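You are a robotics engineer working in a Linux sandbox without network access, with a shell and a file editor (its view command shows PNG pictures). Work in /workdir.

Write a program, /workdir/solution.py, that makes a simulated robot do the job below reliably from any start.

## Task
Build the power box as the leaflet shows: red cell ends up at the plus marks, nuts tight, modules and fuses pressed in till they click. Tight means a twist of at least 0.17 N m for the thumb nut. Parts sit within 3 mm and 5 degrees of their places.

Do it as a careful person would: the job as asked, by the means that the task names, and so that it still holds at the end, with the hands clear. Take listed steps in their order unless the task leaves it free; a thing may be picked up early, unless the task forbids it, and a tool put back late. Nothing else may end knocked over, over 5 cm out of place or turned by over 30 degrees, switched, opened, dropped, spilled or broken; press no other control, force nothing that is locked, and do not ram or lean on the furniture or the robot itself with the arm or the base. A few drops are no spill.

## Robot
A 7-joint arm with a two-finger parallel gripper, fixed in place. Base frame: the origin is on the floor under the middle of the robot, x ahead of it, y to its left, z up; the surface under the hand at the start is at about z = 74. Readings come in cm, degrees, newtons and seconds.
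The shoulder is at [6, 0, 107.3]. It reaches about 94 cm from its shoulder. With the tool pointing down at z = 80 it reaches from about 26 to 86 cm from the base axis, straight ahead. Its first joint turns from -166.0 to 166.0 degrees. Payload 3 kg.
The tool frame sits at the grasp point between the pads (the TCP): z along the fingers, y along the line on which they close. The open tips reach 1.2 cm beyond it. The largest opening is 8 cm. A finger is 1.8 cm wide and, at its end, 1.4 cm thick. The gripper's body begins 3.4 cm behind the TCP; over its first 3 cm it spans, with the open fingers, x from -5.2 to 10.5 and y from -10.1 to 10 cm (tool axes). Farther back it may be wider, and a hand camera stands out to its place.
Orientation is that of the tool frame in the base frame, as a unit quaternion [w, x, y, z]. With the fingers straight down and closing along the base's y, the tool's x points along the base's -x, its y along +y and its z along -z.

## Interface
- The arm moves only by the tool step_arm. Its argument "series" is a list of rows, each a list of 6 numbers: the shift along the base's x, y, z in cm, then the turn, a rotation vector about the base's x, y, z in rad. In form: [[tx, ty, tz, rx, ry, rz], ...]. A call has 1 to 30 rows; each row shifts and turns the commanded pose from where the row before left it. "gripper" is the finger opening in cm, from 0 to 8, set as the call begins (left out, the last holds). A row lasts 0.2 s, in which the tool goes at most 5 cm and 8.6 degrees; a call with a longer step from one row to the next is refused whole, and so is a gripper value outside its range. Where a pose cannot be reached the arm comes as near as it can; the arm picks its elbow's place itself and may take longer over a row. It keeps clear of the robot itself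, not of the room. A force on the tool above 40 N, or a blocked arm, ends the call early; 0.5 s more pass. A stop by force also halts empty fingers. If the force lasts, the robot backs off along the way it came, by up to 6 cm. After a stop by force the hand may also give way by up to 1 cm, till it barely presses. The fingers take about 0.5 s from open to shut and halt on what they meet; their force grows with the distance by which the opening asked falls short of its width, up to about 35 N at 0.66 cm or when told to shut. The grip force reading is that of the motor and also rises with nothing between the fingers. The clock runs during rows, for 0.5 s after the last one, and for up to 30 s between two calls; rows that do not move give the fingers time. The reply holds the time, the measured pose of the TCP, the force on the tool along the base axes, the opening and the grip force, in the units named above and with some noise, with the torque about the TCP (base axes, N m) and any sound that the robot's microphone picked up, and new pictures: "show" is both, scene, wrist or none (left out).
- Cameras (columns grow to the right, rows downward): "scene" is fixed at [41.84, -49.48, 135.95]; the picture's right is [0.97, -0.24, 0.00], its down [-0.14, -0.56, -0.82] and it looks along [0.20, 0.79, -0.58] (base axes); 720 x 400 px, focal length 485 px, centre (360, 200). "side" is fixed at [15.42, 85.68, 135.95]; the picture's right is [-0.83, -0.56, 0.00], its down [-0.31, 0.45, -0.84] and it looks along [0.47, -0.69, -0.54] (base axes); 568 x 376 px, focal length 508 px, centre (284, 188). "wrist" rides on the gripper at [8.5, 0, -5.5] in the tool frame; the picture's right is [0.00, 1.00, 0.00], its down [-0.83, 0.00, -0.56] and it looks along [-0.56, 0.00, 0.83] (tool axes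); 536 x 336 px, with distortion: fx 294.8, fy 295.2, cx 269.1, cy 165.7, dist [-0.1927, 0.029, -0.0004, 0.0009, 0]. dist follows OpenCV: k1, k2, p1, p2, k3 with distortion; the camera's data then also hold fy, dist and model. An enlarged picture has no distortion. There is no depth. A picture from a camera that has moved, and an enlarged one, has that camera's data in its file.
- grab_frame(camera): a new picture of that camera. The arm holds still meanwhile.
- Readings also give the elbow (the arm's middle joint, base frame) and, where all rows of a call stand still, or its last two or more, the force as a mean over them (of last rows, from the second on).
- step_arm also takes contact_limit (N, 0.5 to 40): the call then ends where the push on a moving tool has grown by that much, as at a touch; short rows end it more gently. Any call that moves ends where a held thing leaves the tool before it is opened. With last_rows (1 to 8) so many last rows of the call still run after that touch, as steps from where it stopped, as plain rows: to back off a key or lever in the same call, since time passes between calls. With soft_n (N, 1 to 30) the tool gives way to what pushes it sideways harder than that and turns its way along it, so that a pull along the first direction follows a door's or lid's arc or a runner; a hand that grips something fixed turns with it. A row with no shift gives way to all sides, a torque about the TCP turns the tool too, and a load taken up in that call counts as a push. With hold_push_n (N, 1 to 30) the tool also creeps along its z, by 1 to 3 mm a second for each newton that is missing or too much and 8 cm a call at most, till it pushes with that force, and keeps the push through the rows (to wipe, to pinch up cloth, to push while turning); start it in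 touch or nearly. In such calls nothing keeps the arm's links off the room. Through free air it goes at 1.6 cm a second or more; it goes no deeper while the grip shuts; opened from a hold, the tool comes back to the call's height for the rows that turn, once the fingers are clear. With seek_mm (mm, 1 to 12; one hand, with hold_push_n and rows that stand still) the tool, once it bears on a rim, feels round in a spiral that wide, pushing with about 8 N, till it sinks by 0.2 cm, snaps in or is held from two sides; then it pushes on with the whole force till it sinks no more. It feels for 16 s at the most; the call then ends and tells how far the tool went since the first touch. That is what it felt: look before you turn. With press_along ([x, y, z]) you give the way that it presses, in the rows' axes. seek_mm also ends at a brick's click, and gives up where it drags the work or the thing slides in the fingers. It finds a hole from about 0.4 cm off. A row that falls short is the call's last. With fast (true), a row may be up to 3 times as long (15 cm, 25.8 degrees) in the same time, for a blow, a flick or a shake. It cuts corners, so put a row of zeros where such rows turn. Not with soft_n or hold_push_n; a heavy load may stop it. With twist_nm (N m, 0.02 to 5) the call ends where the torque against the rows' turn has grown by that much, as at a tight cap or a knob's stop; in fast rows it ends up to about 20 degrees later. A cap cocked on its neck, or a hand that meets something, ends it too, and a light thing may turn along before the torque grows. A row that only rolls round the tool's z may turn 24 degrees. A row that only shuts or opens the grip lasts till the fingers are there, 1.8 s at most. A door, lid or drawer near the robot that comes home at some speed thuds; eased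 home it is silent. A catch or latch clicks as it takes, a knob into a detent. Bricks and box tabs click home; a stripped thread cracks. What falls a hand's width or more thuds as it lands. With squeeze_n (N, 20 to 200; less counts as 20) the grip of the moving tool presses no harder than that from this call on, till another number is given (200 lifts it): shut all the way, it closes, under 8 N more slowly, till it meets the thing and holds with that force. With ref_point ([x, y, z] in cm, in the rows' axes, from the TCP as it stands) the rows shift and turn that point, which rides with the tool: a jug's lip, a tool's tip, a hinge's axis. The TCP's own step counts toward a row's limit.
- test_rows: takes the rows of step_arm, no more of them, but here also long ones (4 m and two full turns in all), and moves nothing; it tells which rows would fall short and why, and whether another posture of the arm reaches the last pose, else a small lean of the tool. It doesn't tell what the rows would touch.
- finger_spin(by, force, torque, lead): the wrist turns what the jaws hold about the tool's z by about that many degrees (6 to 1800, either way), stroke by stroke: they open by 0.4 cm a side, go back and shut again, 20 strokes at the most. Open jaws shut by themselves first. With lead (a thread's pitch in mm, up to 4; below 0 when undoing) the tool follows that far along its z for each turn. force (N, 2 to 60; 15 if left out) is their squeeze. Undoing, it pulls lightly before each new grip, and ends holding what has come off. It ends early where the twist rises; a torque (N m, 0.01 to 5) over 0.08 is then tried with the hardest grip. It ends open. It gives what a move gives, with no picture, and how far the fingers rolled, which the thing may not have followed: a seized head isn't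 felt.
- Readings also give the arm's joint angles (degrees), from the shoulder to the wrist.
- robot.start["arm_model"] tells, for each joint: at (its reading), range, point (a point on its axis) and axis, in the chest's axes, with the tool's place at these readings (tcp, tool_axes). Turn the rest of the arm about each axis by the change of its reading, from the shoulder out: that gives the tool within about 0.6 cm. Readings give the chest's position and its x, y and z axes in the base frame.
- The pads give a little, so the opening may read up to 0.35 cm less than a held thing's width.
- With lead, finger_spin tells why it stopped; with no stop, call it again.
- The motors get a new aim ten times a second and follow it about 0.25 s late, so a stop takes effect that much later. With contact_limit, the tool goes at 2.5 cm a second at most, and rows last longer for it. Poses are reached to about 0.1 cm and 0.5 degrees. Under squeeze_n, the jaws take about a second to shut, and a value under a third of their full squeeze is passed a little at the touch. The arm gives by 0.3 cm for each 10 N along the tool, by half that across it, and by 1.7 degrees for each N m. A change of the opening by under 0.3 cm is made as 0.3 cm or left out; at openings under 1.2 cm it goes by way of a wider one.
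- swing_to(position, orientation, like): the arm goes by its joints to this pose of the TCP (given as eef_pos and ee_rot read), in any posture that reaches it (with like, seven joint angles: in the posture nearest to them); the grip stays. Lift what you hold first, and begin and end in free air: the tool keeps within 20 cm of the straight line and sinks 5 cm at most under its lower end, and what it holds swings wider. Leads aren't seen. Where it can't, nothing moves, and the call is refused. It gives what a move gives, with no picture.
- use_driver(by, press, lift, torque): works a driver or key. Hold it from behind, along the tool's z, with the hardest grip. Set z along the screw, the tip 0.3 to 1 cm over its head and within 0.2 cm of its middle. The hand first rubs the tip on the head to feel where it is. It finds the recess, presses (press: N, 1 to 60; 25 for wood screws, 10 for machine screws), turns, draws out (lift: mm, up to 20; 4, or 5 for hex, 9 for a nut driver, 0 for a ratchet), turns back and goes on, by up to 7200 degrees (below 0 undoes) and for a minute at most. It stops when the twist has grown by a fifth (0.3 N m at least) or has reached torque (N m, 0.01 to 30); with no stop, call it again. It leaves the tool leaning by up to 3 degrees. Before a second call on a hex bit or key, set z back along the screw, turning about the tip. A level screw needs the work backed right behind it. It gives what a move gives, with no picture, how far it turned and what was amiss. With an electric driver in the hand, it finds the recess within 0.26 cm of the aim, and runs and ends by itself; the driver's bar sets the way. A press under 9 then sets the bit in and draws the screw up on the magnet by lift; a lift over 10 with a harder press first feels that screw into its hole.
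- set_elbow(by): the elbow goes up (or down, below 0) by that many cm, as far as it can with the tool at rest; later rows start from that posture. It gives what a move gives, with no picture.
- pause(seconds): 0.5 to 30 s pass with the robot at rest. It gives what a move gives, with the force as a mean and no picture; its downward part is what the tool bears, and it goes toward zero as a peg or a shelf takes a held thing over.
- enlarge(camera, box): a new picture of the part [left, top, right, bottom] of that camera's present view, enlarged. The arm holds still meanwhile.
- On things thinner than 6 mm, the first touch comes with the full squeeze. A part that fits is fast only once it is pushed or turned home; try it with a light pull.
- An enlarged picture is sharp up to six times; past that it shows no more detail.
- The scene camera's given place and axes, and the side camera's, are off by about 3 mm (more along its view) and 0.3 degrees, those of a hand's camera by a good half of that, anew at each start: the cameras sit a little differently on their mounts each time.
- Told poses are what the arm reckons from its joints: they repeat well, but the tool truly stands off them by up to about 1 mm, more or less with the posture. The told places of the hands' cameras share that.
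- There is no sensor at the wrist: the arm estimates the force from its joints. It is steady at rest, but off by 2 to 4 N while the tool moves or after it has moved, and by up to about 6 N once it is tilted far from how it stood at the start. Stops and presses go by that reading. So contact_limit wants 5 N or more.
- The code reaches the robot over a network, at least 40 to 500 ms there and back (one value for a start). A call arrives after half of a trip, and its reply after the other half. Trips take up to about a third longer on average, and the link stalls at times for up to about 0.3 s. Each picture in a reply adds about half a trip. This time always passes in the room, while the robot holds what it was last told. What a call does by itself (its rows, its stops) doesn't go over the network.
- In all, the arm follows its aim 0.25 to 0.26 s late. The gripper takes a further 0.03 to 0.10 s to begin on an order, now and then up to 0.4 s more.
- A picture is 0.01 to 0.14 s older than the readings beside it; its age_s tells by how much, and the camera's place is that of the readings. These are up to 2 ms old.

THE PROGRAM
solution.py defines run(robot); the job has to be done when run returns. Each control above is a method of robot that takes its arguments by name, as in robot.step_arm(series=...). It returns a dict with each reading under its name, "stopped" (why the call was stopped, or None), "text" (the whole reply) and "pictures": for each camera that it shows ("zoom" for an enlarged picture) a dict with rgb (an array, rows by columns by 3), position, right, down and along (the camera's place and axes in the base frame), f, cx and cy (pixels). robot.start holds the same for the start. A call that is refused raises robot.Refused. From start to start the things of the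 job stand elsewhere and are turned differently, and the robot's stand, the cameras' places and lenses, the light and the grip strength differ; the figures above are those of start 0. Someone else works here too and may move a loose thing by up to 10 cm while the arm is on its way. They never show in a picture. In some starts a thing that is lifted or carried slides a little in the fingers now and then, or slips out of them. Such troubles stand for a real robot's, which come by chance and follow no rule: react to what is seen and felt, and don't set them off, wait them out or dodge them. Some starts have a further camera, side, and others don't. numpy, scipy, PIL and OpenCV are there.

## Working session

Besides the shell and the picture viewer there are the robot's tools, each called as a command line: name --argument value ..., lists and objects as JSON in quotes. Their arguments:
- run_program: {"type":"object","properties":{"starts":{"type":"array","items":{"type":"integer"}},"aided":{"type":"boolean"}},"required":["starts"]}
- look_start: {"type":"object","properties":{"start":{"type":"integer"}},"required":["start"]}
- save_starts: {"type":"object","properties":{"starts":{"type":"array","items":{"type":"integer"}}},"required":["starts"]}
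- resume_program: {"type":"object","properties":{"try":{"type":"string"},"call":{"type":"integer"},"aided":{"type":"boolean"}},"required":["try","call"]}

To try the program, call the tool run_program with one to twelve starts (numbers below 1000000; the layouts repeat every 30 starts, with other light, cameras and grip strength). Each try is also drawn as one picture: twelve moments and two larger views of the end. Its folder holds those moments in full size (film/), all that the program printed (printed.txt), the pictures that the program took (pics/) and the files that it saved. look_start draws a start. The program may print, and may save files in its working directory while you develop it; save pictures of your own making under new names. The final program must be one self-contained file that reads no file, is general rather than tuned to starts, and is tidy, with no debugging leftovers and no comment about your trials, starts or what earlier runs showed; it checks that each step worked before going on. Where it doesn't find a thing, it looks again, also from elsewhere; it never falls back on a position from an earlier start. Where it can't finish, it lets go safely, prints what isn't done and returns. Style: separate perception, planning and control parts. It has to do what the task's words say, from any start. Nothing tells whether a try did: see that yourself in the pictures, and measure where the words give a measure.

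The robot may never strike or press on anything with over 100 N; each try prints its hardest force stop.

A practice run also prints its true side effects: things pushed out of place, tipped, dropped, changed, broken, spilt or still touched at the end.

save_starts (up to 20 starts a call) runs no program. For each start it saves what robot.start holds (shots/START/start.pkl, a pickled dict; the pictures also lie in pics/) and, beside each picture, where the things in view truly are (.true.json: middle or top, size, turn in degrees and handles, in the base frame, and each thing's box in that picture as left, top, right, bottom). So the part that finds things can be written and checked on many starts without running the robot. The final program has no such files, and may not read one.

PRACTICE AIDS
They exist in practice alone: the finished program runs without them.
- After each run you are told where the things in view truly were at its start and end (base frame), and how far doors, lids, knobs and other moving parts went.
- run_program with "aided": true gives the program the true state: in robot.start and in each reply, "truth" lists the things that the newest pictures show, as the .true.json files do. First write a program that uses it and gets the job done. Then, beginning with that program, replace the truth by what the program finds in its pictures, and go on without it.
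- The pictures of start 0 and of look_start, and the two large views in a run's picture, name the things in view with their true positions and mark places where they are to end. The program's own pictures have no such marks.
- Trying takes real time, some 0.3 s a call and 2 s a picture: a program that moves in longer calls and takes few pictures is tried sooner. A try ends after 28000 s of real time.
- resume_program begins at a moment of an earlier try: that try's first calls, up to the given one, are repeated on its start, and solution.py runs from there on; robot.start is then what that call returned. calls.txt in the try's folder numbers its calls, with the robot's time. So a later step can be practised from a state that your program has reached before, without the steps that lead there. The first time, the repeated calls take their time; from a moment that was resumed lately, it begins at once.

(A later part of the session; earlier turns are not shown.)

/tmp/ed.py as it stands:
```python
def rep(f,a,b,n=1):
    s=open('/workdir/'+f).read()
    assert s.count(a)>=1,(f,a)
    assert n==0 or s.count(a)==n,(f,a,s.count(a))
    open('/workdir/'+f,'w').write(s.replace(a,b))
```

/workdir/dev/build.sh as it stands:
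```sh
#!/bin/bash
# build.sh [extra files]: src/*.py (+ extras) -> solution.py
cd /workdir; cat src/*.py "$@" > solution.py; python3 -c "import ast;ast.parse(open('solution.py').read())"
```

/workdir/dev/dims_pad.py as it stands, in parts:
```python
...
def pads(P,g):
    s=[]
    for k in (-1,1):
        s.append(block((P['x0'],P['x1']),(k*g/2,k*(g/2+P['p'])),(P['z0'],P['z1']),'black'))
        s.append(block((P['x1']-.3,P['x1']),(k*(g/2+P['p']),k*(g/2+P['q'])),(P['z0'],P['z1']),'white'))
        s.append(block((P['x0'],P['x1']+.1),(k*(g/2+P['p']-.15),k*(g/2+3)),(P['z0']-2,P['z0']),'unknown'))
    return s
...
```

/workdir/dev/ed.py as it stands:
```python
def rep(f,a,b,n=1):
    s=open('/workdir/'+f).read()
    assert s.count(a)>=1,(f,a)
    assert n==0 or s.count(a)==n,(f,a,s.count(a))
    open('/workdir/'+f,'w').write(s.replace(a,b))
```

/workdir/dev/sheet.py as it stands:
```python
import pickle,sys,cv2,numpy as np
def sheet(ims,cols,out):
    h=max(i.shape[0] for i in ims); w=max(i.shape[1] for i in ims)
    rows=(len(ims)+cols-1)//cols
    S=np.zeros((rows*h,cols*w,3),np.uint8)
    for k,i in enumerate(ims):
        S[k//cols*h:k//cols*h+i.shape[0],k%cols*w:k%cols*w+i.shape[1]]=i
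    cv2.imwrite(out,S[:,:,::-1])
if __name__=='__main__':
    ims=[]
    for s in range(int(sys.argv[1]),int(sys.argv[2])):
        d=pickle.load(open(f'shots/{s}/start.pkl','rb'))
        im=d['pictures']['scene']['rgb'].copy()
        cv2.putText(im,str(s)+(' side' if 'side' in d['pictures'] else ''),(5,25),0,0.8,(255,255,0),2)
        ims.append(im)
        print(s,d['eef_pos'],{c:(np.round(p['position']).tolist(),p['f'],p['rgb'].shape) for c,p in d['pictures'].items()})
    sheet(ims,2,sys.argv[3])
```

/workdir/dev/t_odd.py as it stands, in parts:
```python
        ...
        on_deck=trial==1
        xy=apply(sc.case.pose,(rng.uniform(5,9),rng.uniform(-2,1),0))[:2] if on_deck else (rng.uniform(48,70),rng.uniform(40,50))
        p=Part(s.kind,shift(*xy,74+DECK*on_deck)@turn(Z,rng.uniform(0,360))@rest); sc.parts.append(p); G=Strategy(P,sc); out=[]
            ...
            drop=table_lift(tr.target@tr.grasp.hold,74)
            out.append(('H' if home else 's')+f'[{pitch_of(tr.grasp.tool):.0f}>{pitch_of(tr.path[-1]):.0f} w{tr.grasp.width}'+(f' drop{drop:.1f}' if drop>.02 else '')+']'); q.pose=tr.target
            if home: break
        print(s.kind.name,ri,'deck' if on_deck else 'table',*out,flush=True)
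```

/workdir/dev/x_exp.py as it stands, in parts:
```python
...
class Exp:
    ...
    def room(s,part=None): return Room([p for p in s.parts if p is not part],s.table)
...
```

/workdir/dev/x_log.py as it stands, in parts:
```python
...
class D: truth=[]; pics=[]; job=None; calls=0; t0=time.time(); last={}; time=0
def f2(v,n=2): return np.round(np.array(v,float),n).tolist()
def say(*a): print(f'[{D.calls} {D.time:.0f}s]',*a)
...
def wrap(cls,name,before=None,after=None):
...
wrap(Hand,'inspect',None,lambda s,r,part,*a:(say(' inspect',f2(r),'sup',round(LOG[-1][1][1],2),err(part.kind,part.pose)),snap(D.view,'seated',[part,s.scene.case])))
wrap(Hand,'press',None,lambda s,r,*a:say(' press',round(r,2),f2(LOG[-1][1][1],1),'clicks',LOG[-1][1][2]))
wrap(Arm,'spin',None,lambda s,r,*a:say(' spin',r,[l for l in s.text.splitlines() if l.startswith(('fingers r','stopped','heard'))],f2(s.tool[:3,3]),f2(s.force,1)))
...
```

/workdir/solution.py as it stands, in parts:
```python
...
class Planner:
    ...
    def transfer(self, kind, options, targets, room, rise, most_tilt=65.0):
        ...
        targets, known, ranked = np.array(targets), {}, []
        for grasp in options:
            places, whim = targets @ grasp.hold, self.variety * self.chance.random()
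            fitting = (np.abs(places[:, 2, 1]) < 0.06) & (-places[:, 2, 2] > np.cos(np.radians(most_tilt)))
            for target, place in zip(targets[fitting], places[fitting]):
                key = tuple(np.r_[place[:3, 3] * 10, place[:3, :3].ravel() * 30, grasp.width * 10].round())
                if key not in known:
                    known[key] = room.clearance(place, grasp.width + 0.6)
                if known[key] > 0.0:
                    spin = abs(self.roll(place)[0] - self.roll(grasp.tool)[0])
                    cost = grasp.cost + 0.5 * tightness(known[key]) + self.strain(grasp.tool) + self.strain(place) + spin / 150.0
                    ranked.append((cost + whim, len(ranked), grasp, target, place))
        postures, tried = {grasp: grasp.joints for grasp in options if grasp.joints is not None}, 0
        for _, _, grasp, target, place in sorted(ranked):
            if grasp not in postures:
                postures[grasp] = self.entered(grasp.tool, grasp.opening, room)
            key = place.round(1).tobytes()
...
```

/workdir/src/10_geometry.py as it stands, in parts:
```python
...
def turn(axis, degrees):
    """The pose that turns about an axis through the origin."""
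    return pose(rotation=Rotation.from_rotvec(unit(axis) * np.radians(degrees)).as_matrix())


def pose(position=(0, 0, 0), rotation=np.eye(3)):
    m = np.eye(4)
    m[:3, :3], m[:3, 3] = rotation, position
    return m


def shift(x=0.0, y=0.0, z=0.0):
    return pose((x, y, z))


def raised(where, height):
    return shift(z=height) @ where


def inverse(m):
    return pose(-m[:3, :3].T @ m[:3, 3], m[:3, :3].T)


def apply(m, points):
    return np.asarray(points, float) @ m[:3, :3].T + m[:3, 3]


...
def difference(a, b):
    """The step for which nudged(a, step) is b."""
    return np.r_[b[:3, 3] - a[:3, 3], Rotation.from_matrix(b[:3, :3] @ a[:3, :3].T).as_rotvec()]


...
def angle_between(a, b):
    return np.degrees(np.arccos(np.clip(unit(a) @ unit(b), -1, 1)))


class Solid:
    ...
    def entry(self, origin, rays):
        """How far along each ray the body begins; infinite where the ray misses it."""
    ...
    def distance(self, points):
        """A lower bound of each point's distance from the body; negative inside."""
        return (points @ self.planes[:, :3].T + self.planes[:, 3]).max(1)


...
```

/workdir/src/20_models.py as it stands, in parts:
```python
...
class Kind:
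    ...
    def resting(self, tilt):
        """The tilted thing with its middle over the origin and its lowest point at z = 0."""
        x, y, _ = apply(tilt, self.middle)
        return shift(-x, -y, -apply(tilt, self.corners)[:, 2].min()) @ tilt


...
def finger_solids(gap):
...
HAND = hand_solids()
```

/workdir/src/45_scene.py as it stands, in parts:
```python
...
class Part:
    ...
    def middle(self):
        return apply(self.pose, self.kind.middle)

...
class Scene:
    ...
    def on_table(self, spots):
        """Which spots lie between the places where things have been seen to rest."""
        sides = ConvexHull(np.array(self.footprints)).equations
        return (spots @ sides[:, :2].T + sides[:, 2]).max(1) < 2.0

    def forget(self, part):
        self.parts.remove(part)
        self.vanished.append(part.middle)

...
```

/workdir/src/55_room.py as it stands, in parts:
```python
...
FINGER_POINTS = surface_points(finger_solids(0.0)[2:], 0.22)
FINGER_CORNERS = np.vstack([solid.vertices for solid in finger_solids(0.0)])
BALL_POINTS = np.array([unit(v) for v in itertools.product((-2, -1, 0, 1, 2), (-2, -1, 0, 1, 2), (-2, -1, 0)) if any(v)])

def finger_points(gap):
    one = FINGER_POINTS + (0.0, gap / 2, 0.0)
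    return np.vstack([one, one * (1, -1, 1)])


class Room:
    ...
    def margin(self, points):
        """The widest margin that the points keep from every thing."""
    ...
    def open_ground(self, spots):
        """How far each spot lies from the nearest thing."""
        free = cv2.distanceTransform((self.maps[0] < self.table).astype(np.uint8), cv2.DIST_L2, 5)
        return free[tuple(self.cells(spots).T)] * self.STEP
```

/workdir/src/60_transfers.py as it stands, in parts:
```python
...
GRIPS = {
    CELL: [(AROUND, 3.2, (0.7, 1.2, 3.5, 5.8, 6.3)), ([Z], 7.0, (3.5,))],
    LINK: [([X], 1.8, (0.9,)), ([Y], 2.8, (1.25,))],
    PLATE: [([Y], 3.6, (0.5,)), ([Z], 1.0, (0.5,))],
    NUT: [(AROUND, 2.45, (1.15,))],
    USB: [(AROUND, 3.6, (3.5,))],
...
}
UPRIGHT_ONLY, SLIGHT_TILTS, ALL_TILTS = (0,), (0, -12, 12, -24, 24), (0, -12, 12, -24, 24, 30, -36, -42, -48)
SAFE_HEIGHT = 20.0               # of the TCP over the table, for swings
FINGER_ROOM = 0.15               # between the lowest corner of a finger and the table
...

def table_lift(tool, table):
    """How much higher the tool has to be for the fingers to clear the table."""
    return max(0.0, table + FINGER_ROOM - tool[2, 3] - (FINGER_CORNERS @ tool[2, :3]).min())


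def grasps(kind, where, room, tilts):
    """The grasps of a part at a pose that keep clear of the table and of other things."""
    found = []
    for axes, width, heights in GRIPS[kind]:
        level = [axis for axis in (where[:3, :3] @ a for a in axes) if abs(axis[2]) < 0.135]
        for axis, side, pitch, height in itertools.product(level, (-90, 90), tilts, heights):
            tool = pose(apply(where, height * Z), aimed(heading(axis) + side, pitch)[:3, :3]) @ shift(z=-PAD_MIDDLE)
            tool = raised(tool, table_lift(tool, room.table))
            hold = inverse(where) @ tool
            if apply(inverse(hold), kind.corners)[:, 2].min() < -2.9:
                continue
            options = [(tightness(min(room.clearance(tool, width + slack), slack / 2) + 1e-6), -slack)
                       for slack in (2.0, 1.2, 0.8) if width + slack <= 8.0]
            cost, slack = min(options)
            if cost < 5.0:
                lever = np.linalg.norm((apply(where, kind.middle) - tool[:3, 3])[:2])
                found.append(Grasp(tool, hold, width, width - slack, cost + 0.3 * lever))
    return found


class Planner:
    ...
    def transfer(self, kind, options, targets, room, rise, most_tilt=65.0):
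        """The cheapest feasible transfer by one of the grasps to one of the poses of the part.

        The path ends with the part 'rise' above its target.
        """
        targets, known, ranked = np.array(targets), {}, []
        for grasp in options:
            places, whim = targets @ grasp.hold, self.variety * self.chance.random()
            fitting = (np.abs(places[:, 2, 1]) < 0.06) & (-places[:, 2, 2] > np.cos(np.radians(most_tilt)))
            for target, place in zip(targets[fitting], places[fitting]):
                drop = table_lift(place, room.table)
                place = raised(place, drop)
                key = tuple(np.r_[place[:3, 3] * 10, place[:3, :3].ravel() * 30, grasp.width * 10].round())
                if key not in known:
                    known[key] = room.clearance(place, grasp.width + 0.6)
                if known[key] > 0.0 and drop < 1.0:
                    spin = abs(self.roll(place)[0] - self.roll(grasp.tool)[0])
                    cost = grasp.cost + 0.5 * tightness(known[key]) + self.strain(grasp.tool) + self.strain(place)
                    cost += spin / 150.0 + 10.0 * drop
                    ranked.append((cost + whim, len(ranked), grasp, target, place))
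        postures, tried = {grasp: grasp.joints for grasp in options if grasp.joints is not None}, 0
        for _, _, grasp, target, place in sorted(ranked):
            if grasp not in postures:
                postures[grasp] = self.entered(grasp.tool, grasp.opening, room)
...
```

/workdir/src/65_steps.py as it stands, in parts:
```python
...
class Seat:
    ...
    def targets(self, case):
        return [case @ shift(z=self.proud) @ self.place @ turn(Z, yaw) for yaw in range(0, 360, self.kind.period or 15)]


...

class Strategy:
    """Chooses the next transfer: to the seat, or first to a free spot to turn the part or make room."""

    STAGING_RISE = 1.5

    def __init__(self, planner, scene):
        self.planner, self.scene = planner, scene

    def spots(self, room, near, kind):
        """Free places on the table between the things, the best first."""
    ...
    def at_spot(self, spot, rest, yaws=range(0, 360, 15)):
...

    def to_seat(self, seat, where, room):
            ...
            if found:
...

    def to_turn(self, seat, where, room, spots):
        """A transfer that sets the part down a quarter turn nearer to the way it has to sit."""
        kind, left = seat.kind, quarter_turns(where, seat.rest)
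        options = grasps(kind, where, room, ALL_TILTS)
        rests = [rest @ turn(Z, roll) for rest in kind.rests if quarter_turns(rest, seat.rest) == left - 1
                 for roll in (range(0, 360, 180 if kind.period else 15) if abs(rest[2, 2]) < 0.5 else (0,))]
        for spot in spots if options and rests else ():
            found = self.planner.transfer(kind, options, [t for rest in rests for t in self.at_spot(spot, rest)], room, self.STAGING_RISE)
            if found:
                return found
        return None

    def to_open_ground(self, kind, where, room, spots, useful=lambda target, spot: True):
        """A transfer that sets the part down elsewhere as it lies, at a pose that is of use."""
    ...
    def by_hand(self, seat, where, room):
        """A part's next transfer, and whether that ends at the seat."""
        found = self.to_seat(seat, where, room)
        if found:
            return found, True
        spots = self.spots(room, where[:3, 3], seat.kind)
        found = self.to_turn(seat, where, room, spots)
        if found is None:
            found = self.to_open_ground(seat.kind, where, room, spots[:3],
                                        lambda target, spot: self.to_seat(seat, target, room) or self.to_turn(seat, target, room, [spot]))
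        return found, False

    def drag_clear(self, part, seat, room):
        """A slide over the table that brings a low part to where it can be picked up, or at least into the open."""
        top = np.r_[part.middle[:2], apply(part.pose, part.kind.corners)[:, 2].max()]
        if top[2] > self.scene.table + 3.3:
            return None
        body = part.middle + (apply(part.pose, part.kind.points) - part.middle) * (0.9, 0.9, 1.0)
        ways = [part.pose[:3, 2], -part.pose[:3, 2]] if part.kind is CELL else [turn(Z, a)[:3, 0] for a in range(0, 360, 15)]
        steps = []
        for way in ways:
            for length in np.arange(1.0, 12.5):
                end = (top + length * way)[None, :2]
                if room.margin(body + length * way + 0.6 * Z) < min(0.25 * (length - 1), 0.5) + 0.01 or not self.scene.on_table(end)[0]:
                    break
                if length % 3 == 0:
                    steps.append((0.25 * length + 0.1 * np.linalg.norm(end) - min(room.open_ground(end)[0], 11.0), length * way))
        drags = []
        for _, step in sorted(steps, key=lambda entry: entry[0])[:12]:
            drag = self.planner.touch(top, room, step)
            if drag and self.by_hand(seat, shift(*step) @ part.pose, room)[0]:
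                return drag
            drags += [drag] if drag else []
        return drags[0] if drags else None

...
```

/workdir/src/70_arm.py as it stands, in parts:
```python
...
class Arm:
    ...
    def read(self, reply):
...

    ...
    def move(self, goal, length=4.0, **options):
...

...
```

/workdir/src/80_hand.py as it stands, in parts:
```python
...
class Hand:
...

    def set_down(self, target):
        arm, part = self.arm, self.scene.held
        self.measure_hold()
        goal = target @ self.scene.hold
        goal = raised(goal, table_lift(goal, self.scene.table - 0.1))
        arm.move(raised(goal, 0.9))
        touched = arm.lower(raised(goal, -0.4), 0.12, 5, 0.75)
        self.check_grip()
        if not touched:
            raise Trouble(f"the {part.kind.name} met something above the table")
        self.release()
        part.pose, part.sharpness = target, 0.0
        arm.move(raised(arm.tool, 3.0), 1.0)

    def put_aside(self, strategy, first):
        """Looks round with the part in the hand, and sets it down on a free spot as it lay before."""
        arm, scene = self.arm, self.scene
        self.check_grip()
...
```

```bash
cd /workdir && cp -r src /tmp/src_bak_0510 && cat > /tmp/e.py <<'EOF'
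exec(open('/workdir/dev/ed.py').read())
rep('55_room.py','''FINGER_CORNERS = np.vstack([solid.vertices for solid in finger_solids(0.0)])
''','''HAND_CORNERS, FINGER_CORNERS = [np.vstack([solid.vertices for solid in solids]) for solids in (HAND, finger_solids(0.0))]
''')
rep('60_transfers.py','''def table_lift(tool, table):
    """How much higher the tool has to be for the fingers to clear the table."""
    return max(0.0, table + FINGER_ROOM - tool[2, 3] - (FINGER_CORNERS @ tool[2, :3]).min())
''','''def lowest(poses, points):
    """The height of the lowest of the points, at one pose or at each of several."""
    return (poses[..., 2, :3] @ points.T).min(-1) + poses[..., 2, 3]


def table_lift(tools, table):
    """How much higher the tool has to be for the fingers to clear the table."""
    return np.maximum(0.0, table + FINGER_ROOM - lowest(tools, FINGER_CORNERS))


def fits_round(kind, hold, width):
    """Whether the palm stays off a part, and the fingers touch it nowhere but with their pads."""
    fingers = apply(hold, finger_points(width + 0.3)[::3])
    return (apply(inverse(hold), kind.corners)[:, 2].min() > -2.9
            and all(solid.distance(fingers).min() > 0.08 for solid in kind.body))
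''')
rep('60_transfers.py','''            tool = raised(tool, table_lift(tool, room.table))
            hold = inverse(where) @ tool
            if apply(inverse(hold), kind.corners)[:, 2].min() < -2.9:
                continue
''','''            lift = table_lift(tool, room.table)
            tool = raised(tool, lift)
            hold = inverse(where) @ tool
            if lift > 0.85 or lowest(tool, HAND_CORNERS) < room.table + 0.4 or not fits_round(kind, hold, width):
                continue
''')
rep('60_transfers.py','''            fitting = (np.abs(places[:, 2, 1]) < 0.06) & (-places[:, 2, 2] > np.cos(np.radians(most_tilt)))
            for target, place in zip(targets[fitting], places[fitting]):
                drop = table_lift(place, room.table)
                place = raised(place, drop)
''','''            fitting = (np.abs(places[:, 2, 1]) < 0.06) & (-places[:, 2, 2] > np.cos(np.radians(most_tilt)))
            drops = table_lift(places[fitting], room.table)
            clear = (drops < 1.0) & (lowest(places[fitting], HAND_CORNERS) + drops > room.table + 0.4)
            for target, place, drop in zip(targets[fitting][clear], places[fitting][clear], drops[clear]):
                place = raised(place, drop)
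''')
rep('60_transfers.py','''if known[key] > 0.0 and drop < 1.0:''','''if known[key] > 0.0:''')
rep('60_transfers.py','''LINK: [([X], 1.8, (0.9,)), ([Y], 2.8, (1.25,))],''','''LINK: [([X], 1.8, (0.9,)), ([Y], 2.8, (1.25,)), ([Y], 6.6, (0.12,)), ([Z], 1.3, (0.65,))],''')
rep('60_transfers.py','''UPRIGHT_ONLY, SLIGHT_TILTS, ALL_TILTS = (0,), (0, -12, 12, -24, 24), (0, -12, 12, -24, 24, 30, -36, -42, -48)
''','''UPRIGHT_ONLY, SLIGHT_TILTS = (0,), (0, -12, 12, -24, 24)
ALL_TILTS = SLIGHT_TILTS + (30, -36, 36, -42, 42, -48, 48)
''')
rep('65_steps.py','''class Strategy:''','''def leaning(kind, rest, lean):
    """The poses that lean away from a rest by an angle, and from which the part falls back into it."""
    def tipped(axis, angle):
        return kind.resting(turn(axis, angle) @ rest)

    def height(axis, angle):
        return apply(tipped(axis, angle), kind.middle)[2]

    axes = [rest[:3, :3] @ axis for axis in (X, -X, Y, -Y)]
    return [tipped(a, lean) for a in axes if abs(a[2]) < 0.1 and height(a, 1.3 * lean) > height(a, 1.2 * lean)] if lean else [rest]


class Strategy:''')
rep('65_steps.py','''        for spot in spots if options and rests else ():
            found = self.planner.transfer(kind, options, [t for rest in rests for t in self.at_spot(spot, rest)], room, self.STAGING_RISE)
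            if found:
                return found
        return None
''','''        for lean in leans if options else ():
            poses = [where for rest in rests for where in leaning(kind, rest, lean)]
            for spot in spots if poses else ():
                found = self.planner.transfer(kind, options, [t for p in poses for t in self.at_spot(spot, p)], room, self.STAGING_RISE)
                if found:
                    return found
        return None
''')
rep('65_steps.py','''    def to_turn(self, seat, where, room, spots):
        """A transfer that sets the part down a quarter turn nearer to the way it has to sit."""''','''    def to_turn(self, seat, where, room, spots, leans=(0,)):
        """A transfer that sets the part down a quarter turn nearer to the way it has to sit, or leaning towards that."""''')
rep('65_steps.py','''        return found, False

    def drag_clear''','''        return found or self.to_turn(seat, where, room, spots[:3], (12, 24, 36)), False

    def drag_clear''')
EOF
python3 /tmp/e.py && cat dev/lib.py | head -20 && (timeout 500 python3 dev/t_odd.py 0)
```

```text
Traceback (most recent call last):
  File "/tmp/e.py", line 2, in <module>
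    rep('55_room.py','''FINGER_CORNERS = np.vstack([solid.vertices for solid in finger_solids(0.0)])
    ~~~^^^^^^^^^^^^^^^^^^^^^^^^^^^^^^^^^^^^^^^^^^^^^^^^^^^^^^^^^^^^^^^^^^^^^^^^^^^^^^^^^^^^^^^^^^^^^
  File "<string>", line 2, in rep
FileNotFoundError: [Errno 2] No such file or directory: '/workdir/55_room.py'
```

```bash
cd /workdir && cat dev/ed.py; head -12 dev/lib.py; sed -i "s#rep('\([0-9]\)#rep('src/\1#" /tmp/e.py && python3 /tmp/e.py && (timeout 500 python3 dev/t_odd.py 0)
```

```text
def rep(f,a,b,n=1):
    s=open('/workdir/'+f).read()
    assert s.count(a)>=1,(f,a)
    assert n==0 or s.count(a)==n,(f,a,s.count(a))
    open('/workdir/'+f,'w').write(s.replace(a,b))
import glob,sys,pickle,time
sys.path.insert(0,'/workdir/dev')
for f in sorted(glob.glob('/workdir/src/*.py')): exec(compile(open(f).read(),f,'exec'))
from sheet import sheet
PAL=np.array([(128,128,128),(0,0,0),(255,0,0),(255,128,0),(255,255,0),(0,200,0),(0,80,255),(255,255,255)],np.uint8)
def overlay(im,view,solids,where,col=(255,0,255),others=()):
    p,_,_,_=expected_edges(view,solids,where,others,3.0)
    for q in view.project(apply(where,p)): cv2.circle(im,tuple((q*16).round().astype(int)),8,col,-1,cv2.LINE_AA,4)
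    return im
def show(view,k=1.3): return np.clip(view.rgb*k,0,255).astype(np.uint8).copy()
import json
from PIL import Image
cell 0 table H[-0>-0 w3.2]
cell 0 deck H[-0>-0 w3.2]
cell 1 table s[42>-48 w3.2] s[30>-60 w3.2] H[-0>-0 w3.2]
cell 1 deck s[42>-48 w3.2] s[-0>0 w3.2] s[-36>54 w3.2] H[-0>-0 w3.2]
cell 2 table s[-12>-12 w3.2] s[30>-60 w3.2] H[-0>-0 w3.2]
cell 2 deck s[36>-54 w3.2] H[-0>-0 w3.2]
copper link 0 table H[-0>-0 w1.8]
copper link 0 deck H[-0>-0 w2.8]
copper link 1 table s[30>-48 w6.6 drop0.1] s[-36>30 w6.6 drop0.6] DRAG DRAG DRAG DRAG DRAG
copper link 1 deck FAIL
copper link 2 table s[12>-42 w6.6 drop0.5] DRAG DRAG DRAG DRAG DRAG DRAG
copper link 2 deck FAIL
clamp plate 0 table H[-0>-0 w3.6]
clamp plate 0 deck FAIL
clamp plate 1 table FAIL
clamp plate 1 deck FAIL
thumb nut 0 table H[-0>-0 w2.45]
thumb nut 0 deck H[-0>-0 w2.45]
thumb nut 1 table s[30>-48 w2.45] s[30>-48 w2.45] H[-0>-24 w2.45]
thumb nut 1 deck FAIL
thumb nut 2 table s[30>-48 w2.45] H[-0>-12 w2.45]
thumb nut 2 deck FAIL
usb module 0 table H[-0>-0 w3.6]
usb module 0 deck H[-0>-0 w3.6]
usb module 1 table s[-42>32 w3.6] s[30>-64 w3.6] H[-0>12 w3.6]
usb module 1 deck FAIL
usb module 2 table s[-0>0 w3.6] s[30>-52 w3.6] H[-0>-0 w3.6]
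usb module 2 deck s[30>-52 w3.6] H[-0>-0 w3.6]
lamp module 0 table H[-0>-0 w3.6]
lamp module 0 deck H[-0>-0 w3.6]
lamp module 1 table s[30>-44 w3.6] FAIL
lamp module 1 deck FAIL
lamp module 2 table s[30>-52 w3.6] H[-0>-0 w3.6]
lamp module 2 deck s[-0>0 w3.6] s[-42>40 w3.6] H[-0>-0 w3.6]
yellow fuse 0 table H[12>12 w2.9]
yellow fuse 0 deck H[12>12 w2.9]
yellow fuse 1 table s[30>-48 w0.9] s[-48>42 w0.9] H[-0>12 w0.9]
yellow fuse 1 deck FAIL
yellow fuse 2 table s[-0>-0 w2.9] s[-48>42 w2.9] H[12>12 w2.9]
yellow fuse 2 deck FAIL
yellow fuse 3 table s[30>-60 w0.9] H[12>12 w2.9]
yellow fuse 3 deck s[42>-48 w0.9] H[12>12 w2.9]
```

```bash
cd /workdir && cat > /tmp/e.py <<'EOF'
exec(open('/workdir/dev/ed.py').read())
rep('src/65_steps.py','''        found = self.to_turn(seat, where, room, spots)
        if found is None:
            found = self.to_open_ground(seat.kind, where, room, spots[:3],
                                        lambda target, spot: self.to_seat(seat, target, room) or self.to_turn(seat, target, room, [spot]))
        return found or self.to_turn(seat, where, room, spots[:3], (12, 24, 36)), False
''','''        for leans in ((0,), (12, 24, 36)):
            def useful(target, spot):
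                return self.to_seat(seat, target, room) or self.to_turn(seat, target, room, [spot], leans)

            found = self.to_turn(seat, where, room, spots, leans) or self.to_open_ground(seat.kind, where, room, spots[:3], useful)
            if found:
                break
        return found, False
''')
rep('src/65_steps.py','''spots, leans=(0,)):''','''spots, leans):''')
rep('dev/t_odd.py','''; q.pose=tr.target
''','''; q.pose=tr.target
            R=q.pose[:3,:3]; c=[(angle_between(R[2],r[2,:3]),r) for r0 in q.kind.rests for r in [r0@turn(Z,a) for a in range(0,360,180 if q.kind.period else 15)]]
            a,r=min(c,key=lambda e:e[0])
            if a>3:
                up=R@r[2,:3]; out.append(f'lean{a:.0f}'); q.pose=shift(*q.middle[:2],74)@q.kind.resting(turn(np.cross(up,Z),a)@q.pose)
''')
rep('dev/t_odd.py',"*out,flush","*out,f'{time.time()-t0:.0f}s',flush")
rep('dev/t_odd.py',"out=[]","out=[]; t0=time.time()")
rep('dev/t_odd.py',"rng.uniform(5,9)","rng.uniform(6.5,8.5)")
EOF
python3 /tmp/e.py && (timeout 550 python3 dev/t_odd.py 0 > /tmp/o0.txt & timeout 550 python3 dev/t_odd.py 1 > /tmp/o1.txt; wait; paste -d'\n' /tmp/o0.txt /tmp/o1.txt | grep -v ' 0 ')
```

```text
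cell 1 table s[42>-48 w3.2] s[30>-60 w3.2] H[-0>-0 w3.2] 1s
cell 1 table s[42>-48 w3.2] s[-0>-0 w3.2] s[30>-60 w3.2] H[-0>-0 w3.2] 2s
cell 1 deck s[42>-48 w3.2] s[-0>-0 w3.2] s[-42>48 w3.2] H[-0>-0 w3.2] 2s
cell 1 deck s[42>-48 w3.2] s[-0>-0 w3.2] s[-42>48 w3.2] H[-0>-0 w3.2] 2s
cell 2 table s[-12>-12 w3.2] s[30>-60 w3.2] H[-0>-0 w3.2] 1s
cell 2 table s[-42>48 w3.2] H[-0>-0 w3.2] 1s
cell 2 deck s[36>-54 w3.2] H[-0>-0 w3.2] 1s
cell 2 deck s[-0>-0 w3.2] s[30>-60 w3.2] H[-0>-0 w3.2] 2s
copper link 1 table s[30>-48 w6.6 drop0.1] lean12 s[-36>30 w6.6 drop0.6] lean24 H[-0>0 w1.8] 8s
copper link 1 table s[30>-48 w6.6 drop0.1] lean12 s[-24>30 w6.6 drop0.4] lean36 H[-0>-0 w1.8] 7s
copper link 1 deck s[-0>-0 w6.6] s[30>-48 w6.6 drop0.1] lean12 s[-24>-24 w6.6] s[-24>30 w6.6 drop0.4] lean36 H[-0>-0 w2.8] 11s
copper link 1 deck FAIL 0s
copper link 2 table s[12>-42 w6.6 drop0.5] lean36 H[-0>-0 w1.8] 5s
copper link 2 table s[12>-42 w6.6 drop0.5] lean36 H[-0>-0 w2.8] 4s
copper link 2 deck FAIL 0s
copper link 2 deck FAIL 0s
clamp plate 1 table FAIL 3s
clamp plate 1 table FAIL 3s
clamp plate 1 deck FAIL 3s
clamp plate 1 deck FAIL 3s
thumb nut 1 table s[30>-48 w2.45] lean12 s[30>-48 w2.45] lean12 H[-0>-0 w2.45] 15s
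thumb nut 1 table s[-48>30 w2.45] lean12 s[30>-48 w2.45] lean12 H[-0>-0 w2.45] 15s
thumb nut 1 deck FAIL 1s
thumb nut 1 deck FAIL 1s
thumb nut 2 table s[30>-48 w2.45] lean12 H[-0>0 w2.45] 3s
thumb nut 2 table s[-12>-12 w2.45] s[24>-42 w2.45] lean24 H[-0>0 w2.45] 5s
thumb nut 2 deck s[12>12 w2.45] s[30>-48 w2.45] lean12 H[-0>-0 w2.45] 4s
thumb nut 2 deck s[-12>-12 w2.45] s[-48>30 w2.45] lean12 H[-0>-0 w2.45] 3s
usb module 1 table s[-42>32 w3.6] lean24 s[-42>40 w3.6] H[-0>-0 w3.6] 12s
usb module 1 table s[24>-50 w3.6] lean24 s[-24>-24 w3.6] s[-42>40 w3.6] H[-0>-0 w3.6] 12s
usb module 1 deck FAIL 0s
usb module 1 deck FAIL 0s
usb module 2 table s[-0>0 w3.6] s[30>-52 w3.6] H[-0>-0 w3.6] 1s
usb module 2 table s[30>-52 w3.6] H[-0>-0 w3.6] 0s
usb module 2 deck s[48>-34 w3.6] H[-0>-0 w3.6] 0s
usb module 2 deck s[12>12 w3.6] s[30>-52 w3.6] H[-0>-0 w3.6] 1s
lamp module 1 table s[30>-44 w3.6] lean24 s[-12>-12 w3.6] s[30>-52 w3.6] H[-0>-0 w3.6] 16s
lamp module 1 table s[30>-44 w3.6] lean24 s[-24>-24 w3.6] s[-42>40 w3.6] H[-0>-0 w3.6] 12s
lamp module 1 deck FAIL 0s
lamp module 1 deck FAIL 0s
lamp module 2 table s[30>-52 w3.6] H[-0>-0 w3.6] 0s
lamp module 2 table s[-42>40 w3.6] H[-0>-0 w3.6] 0s
lamp module 2 deck s[-0>0 w3.6] s[-42>40 w3.6] H[-0>-0 w3.6] 1s
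lamp module 2 deck s[-24>-24 w3.6] s[30>-52 w3.6] H[-0>-0 w3.6] 1s
yellow fuse 1 table s[30>-48 w0.9] lean12 s[30>-60 w0.9] H[12>12 w2.9] 3s
yellow fuse 1 table s[-12>-12 w2.9] s[-48>30 w0.9] lean12 s[-0>0 w0.9] s[30>-60 w0.9] H[-24>-24 w0.9] 8s
yellow fuse 1 deck FAIL 0s
yellow fuse 1 deck FAIL 0s
yellow fuse 2 table s[-0>-0 w2.9] s[-48>42 w2.9] H[12>12 w2.9] 2s
yellow fuse 2 table s[-48>42 w2.9] H[12>12 w2.9] 0s
yellow fuse 2 deck FAIL 0s
yellow fuse 2 deck FAIL 0s
yellow fuse 3 table s[30>-60 w0.9] H[12>12 w2.9] 0s
yellow fuse 3 table s[30>-60 w0.9] H[12>12 w2.9] 0s
yellow fuse 3 deck s[42>-48 w0.9] H[12>12 w2.9] 0s
yellow fuse 3 deck FAIL 0s
```

```bash
cd /workdir && cat > /tmp/e.py <<'EOF'
exec(open('/workdir/dev/ed.py').read())
rep('src/60_transfers.py','''    found = []
    for axes, width, heights in GRIPS[kind]:''','''    found, ground = [], lowest(where, kind.corners)
    ground += 0.15 * (ground > room.table + 1.0)
    for axes, width, heights in GRIPS[kind]:''')
rep('src/60_transfers.py','''lift = table_lift(tool, room.table)
            tool''','''lift = table_lift(tool, ground)
            tool''')
rep('src/65_steps.py','''        steps = []
        for way in ways:''','''
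        def cost(step):
            end = (top + step)[None, :2]
            return 0.25 * np.linalg.norm(step) + 0.1 * np.linalg.norm(end) - min(room.open_ground(end)[0], 11.0)

        steps = []
        for way in ways:''')
rep('src/65_steps.py','''                end = (top + length * way)[None, :2]
                if room.margin(body + length * way + 0.6 * Z) < min(0.25 * (length - 1), 0.5) + 0.01 or not self.scene.on_table(end)[0]:
                    break
                if length % 3 == 0:
                    steps.append((0.25 * length + 0.1 * np.linalg.norm(end) - min(room.open_ground(end)[0], 11.0), length * way))
        drags = []
        for _, step in sorted(steps, key=lambda entry: entry[0])[:12]:
''','''                blocked = room.margin(body + length * way + 0.6 * Z) < min(0.25 * (length - 1), 0.5) + 0.01
                if blocked or not self.scene.on_table((top + length * way)[None, :2])[0]:
                    break
                steps += [length * way] * (length % 3 == 0)
        drags = []
        for step in sorted(steps, key=cost)[:12]:
''')
rep('src/65_steps.py','''drags += [drag] if drag else []''','''drags += [drag] if drag and cost(step) < cost(0 * step) else []''')
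rep('src/65_steps.py','''steps += [length * way] * (length % 3 == 0)''','''if length % 3 == 0:
                    steps.append(length * way)''')
rep('src/80_hand.py','''        part.pose, part.sharpness = target, 0.0
        arm.move(raised(arm.tool, 3.0), 1.0)

    def put_aside''','''        part.pose, part.sharpness = target, 0.0
        if all(abs(target[2, 2] - rest[2, 2]) > 0.01 for rest in part.kind.rests):
            self.scene.forget(part)
        arm.move(raised(arm.tool, 3.0), 1.0)

    def put_aside''')
rep('src/80_hand.py','''    def set_down(self, target):
''','''    def set_down(self, target):
        """Sets the held part on the table. One that is left leaning falls over, and has to be found again."""
''')
EOF
python3 /tmp/e.py && (timeout 550 python3 dev/t_odd.py 0 > /tmp/o0.txt & timeout 550 python3 dev/t_strat.py v0,v3,v6,v8,v12,v13,v18,10,19,2,4,5 > /tmp/o1.txt; wait; grep deck /tmp/o0.txt; cat /tmp/o1.txt)
```

```text
cell 0 deck H[-0>-0 w3.2] 0s
cell 1 deck s[42>-48 w3.2] s[-0>-0 w3.2] s[-42>48 w3.2] H[-0>-0 w3.2] 2s
cell 2 deck s[36>-54 w3.2] H[-0>-0 w3.2] 0s
copper link 0 deck H[-0>-0 w1.8] 0s
copper link 1 deck s[42>-48 w6.6 drop0.3] s[-24>-24 w6.6] s[-24>30 w6.6 drop0.4] lean36 H[-0>-0 w2.8] 7s
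copper link 2 deck s[-36>30 w6.6 drop0.6] lean24 H[-0>-0 w2.8] 4s
clamp plate 0 deck H[-0>-0 w3.6] 0s
clamp plate 1 deck FAIL 3s
thumb nut 0 deck H[-0>-0 w2.45] 0s
thumb nut 1 deck s[42>-48 w2.45] s[-12>-12 w2.45] s[30>-48 w2.45 drop0.0] lean12 H[-0>-0 w2.45] 5s
thumb nut 2 deck s[42>-48 w2.45 drop0.1] H[-0>-0 w2.45] 0s
usb module 0 deck H[-0>-0 w3.6] 0s
usb module 1 deck s[-0>0 w3.6] s[-42>32 w3.6] lean24 s[-0>0 w3.6] s[-42>40 w3.6] H[-0>-0 w3.6] 20s
usb module 2 deck s[48>-34 w3.6] H[-0>-0 w3.6] 0s
lamp module 0 deck H[-0>-0 w3.6] 0s
lamp module 1 deck s[12>-50 w3.6] lean36 s[-0>-0 w3.6] s[30>-52 w3.6] H[-0>-0 w3.6] 10s
lamp module 2 deck s[-0>0 w3.6] s[-42>40 w3.6] H[-0>-0 w3.6] 1s
yellow fuse 0 deck H[12>12 w2.9] 0s
yellow fuse 1 deck FAIL 0s
yellow fuse 2 deck FAIL 0s
yellow fuse 3 deck s[42>-48 w0.9] H[12>12 w2.9] 0s
v0 ceH ceH[12>12] ces[30>-60]c4.9 ceH ces[-48>42] ceH coH cos[30>30] coH clH thH thH laH usH yeH[12>12]c4.0 ors[12>12] grs grs[30>-60] grH ors[30>-60] orH 5
v3 ceH ceH ces ces[-36>54]c4.7 ceH ces[30>-60] ceH coH coH[12>12] clH thH thH laH uss[12>12] usH DRAG(or [ 6. -2.] p-0 1s) ors[-12>-12] ors[30>-60] orH yes yes[30>-60]c4.4 yeH[24>24] grs[30>-60] grH 6
v6 ceH ceH ceH ces[30>-60] ceH coH coH DRAG(cl [ -6. -10.] p-0 2s) clH thH thH usH laH ors ors[-48>42]c4.5 orH yes[-48>42] yeH[12>12] grs[-48>42] grH 5
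v8 ceH ceH DRAG(ce [-8.  4.] p-0 3s) ces ces[30>-60]c4.0 ceH ces[30>-60] ceH coH coH clHc4.0 thH thH laH uss[12>12] usH DRAG(gr [-3. -5.] p-0 2s) grs[12>12] grs[30>-60] grH ors ors[30>-60] orH yes[30>-60] yeH[12>12] 10
v12 ceH ceH ces[30>-60] ceH ces[30>-60] ceH coH coH clH thH thH laH usH DRAG(or [-9.  0.] p-0 1s) yes yes[30>-60] yeH[12>12] ors[30>-60] orH grs[-48>42]c4.5 grH 6
v13 ceH ceH[-24>-24] ces[-42>48]c4.8 ceH ces[30>-60] ceH coH coH[12>12] clH thH thH laH uss[24>24] usH ors[12>12] grs ors[30>-60] orH yes[30>-60] yeH[-12>-12] grs[30>-60] grH 5
v18 ceH ceH ceH ces[-12>-12]c4.9 ces[30>-60] ceH coHc4.0 coH clH thH thH laH usH orHc4.0 yes[30>-60] yeH[-12>-12] grs[-48>42] grH 3
10 ceH ceH ces[12>12]c4.7 ces[-36>54] ceH ces[30>-60] ceH coH coH DRAG(cl [-3.  0.] p-0 1s) clHc4.0 thH thH laH uss[-12>-12] usH yeH[12>12]c4.0 ors[30>-60] orH grs[30>-60] grH 5
19 ceH ceH ces[-24>-24](4s) ces[30>-60]c4.7 ceH ces[-48>42] ceH coHc4.0 coH DRAG(cl [-5. -3.] p-0 1s) clH thH thH laH usH grHc4.0 DRAG(or [12.  0.] p-0 1s) ors ors[30>-60] orH DRAG(ye [6. 2.] p-0 1s) yes yes[30>-60] yeH[12>12] 9
2 ceH ceH ceH ces ces[-42>48] ceH coH coH clH thH thH laH usH ors[12>12] ors[30>-60] orH yes[30>-60]c4.4 yeH[12>12] grs[30>-60] grH 3
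4 ceH ceH ces[-12>-12] ces[-24>-24]c4.0 ces[30>-60] ceH ces[-42>48] ceH coHc4.0 coH clH thH thH laH usH ors[24>24] ors[30>-60] orH yes[30>-60] yeH[12>12] grs[-48>42] grH 4
5 ceH ces[36>36](4s) ceH cesc2.7 ces[30>-60]c2.7 ceH ces[-48>42] ceH coH coH clH thH thH laH usH yeH[12>12]c4.0 ors[-12>-12] ors[30>-60]c4.4 orH grs[-48>42] grH 8
```

```bash
cd /workdir && python3 - <<'EOF'
exec(open('/workdir/dev/ed.py').read())
rep('dev/x_log.py','''wrap(Hand,'press',''','''wrap(Hand,'release',lambda s:say(' release: tool-goal',f2(difference(D.target@s.scene.hold,s.arm.tool)*(1,1,1,57,57,57)),f2(s.arm.force,1)) if D.target is not None else None)
D.target=None
wrap(Hand,'set_down',lambda s,t:setattr(D,'target',t),lambda s,r,t:setattr(D,'target',None))
wrap(Hand,'press',''')
EOF
dev/build.sh dev/x_log.py
```

```text
(no output)
```

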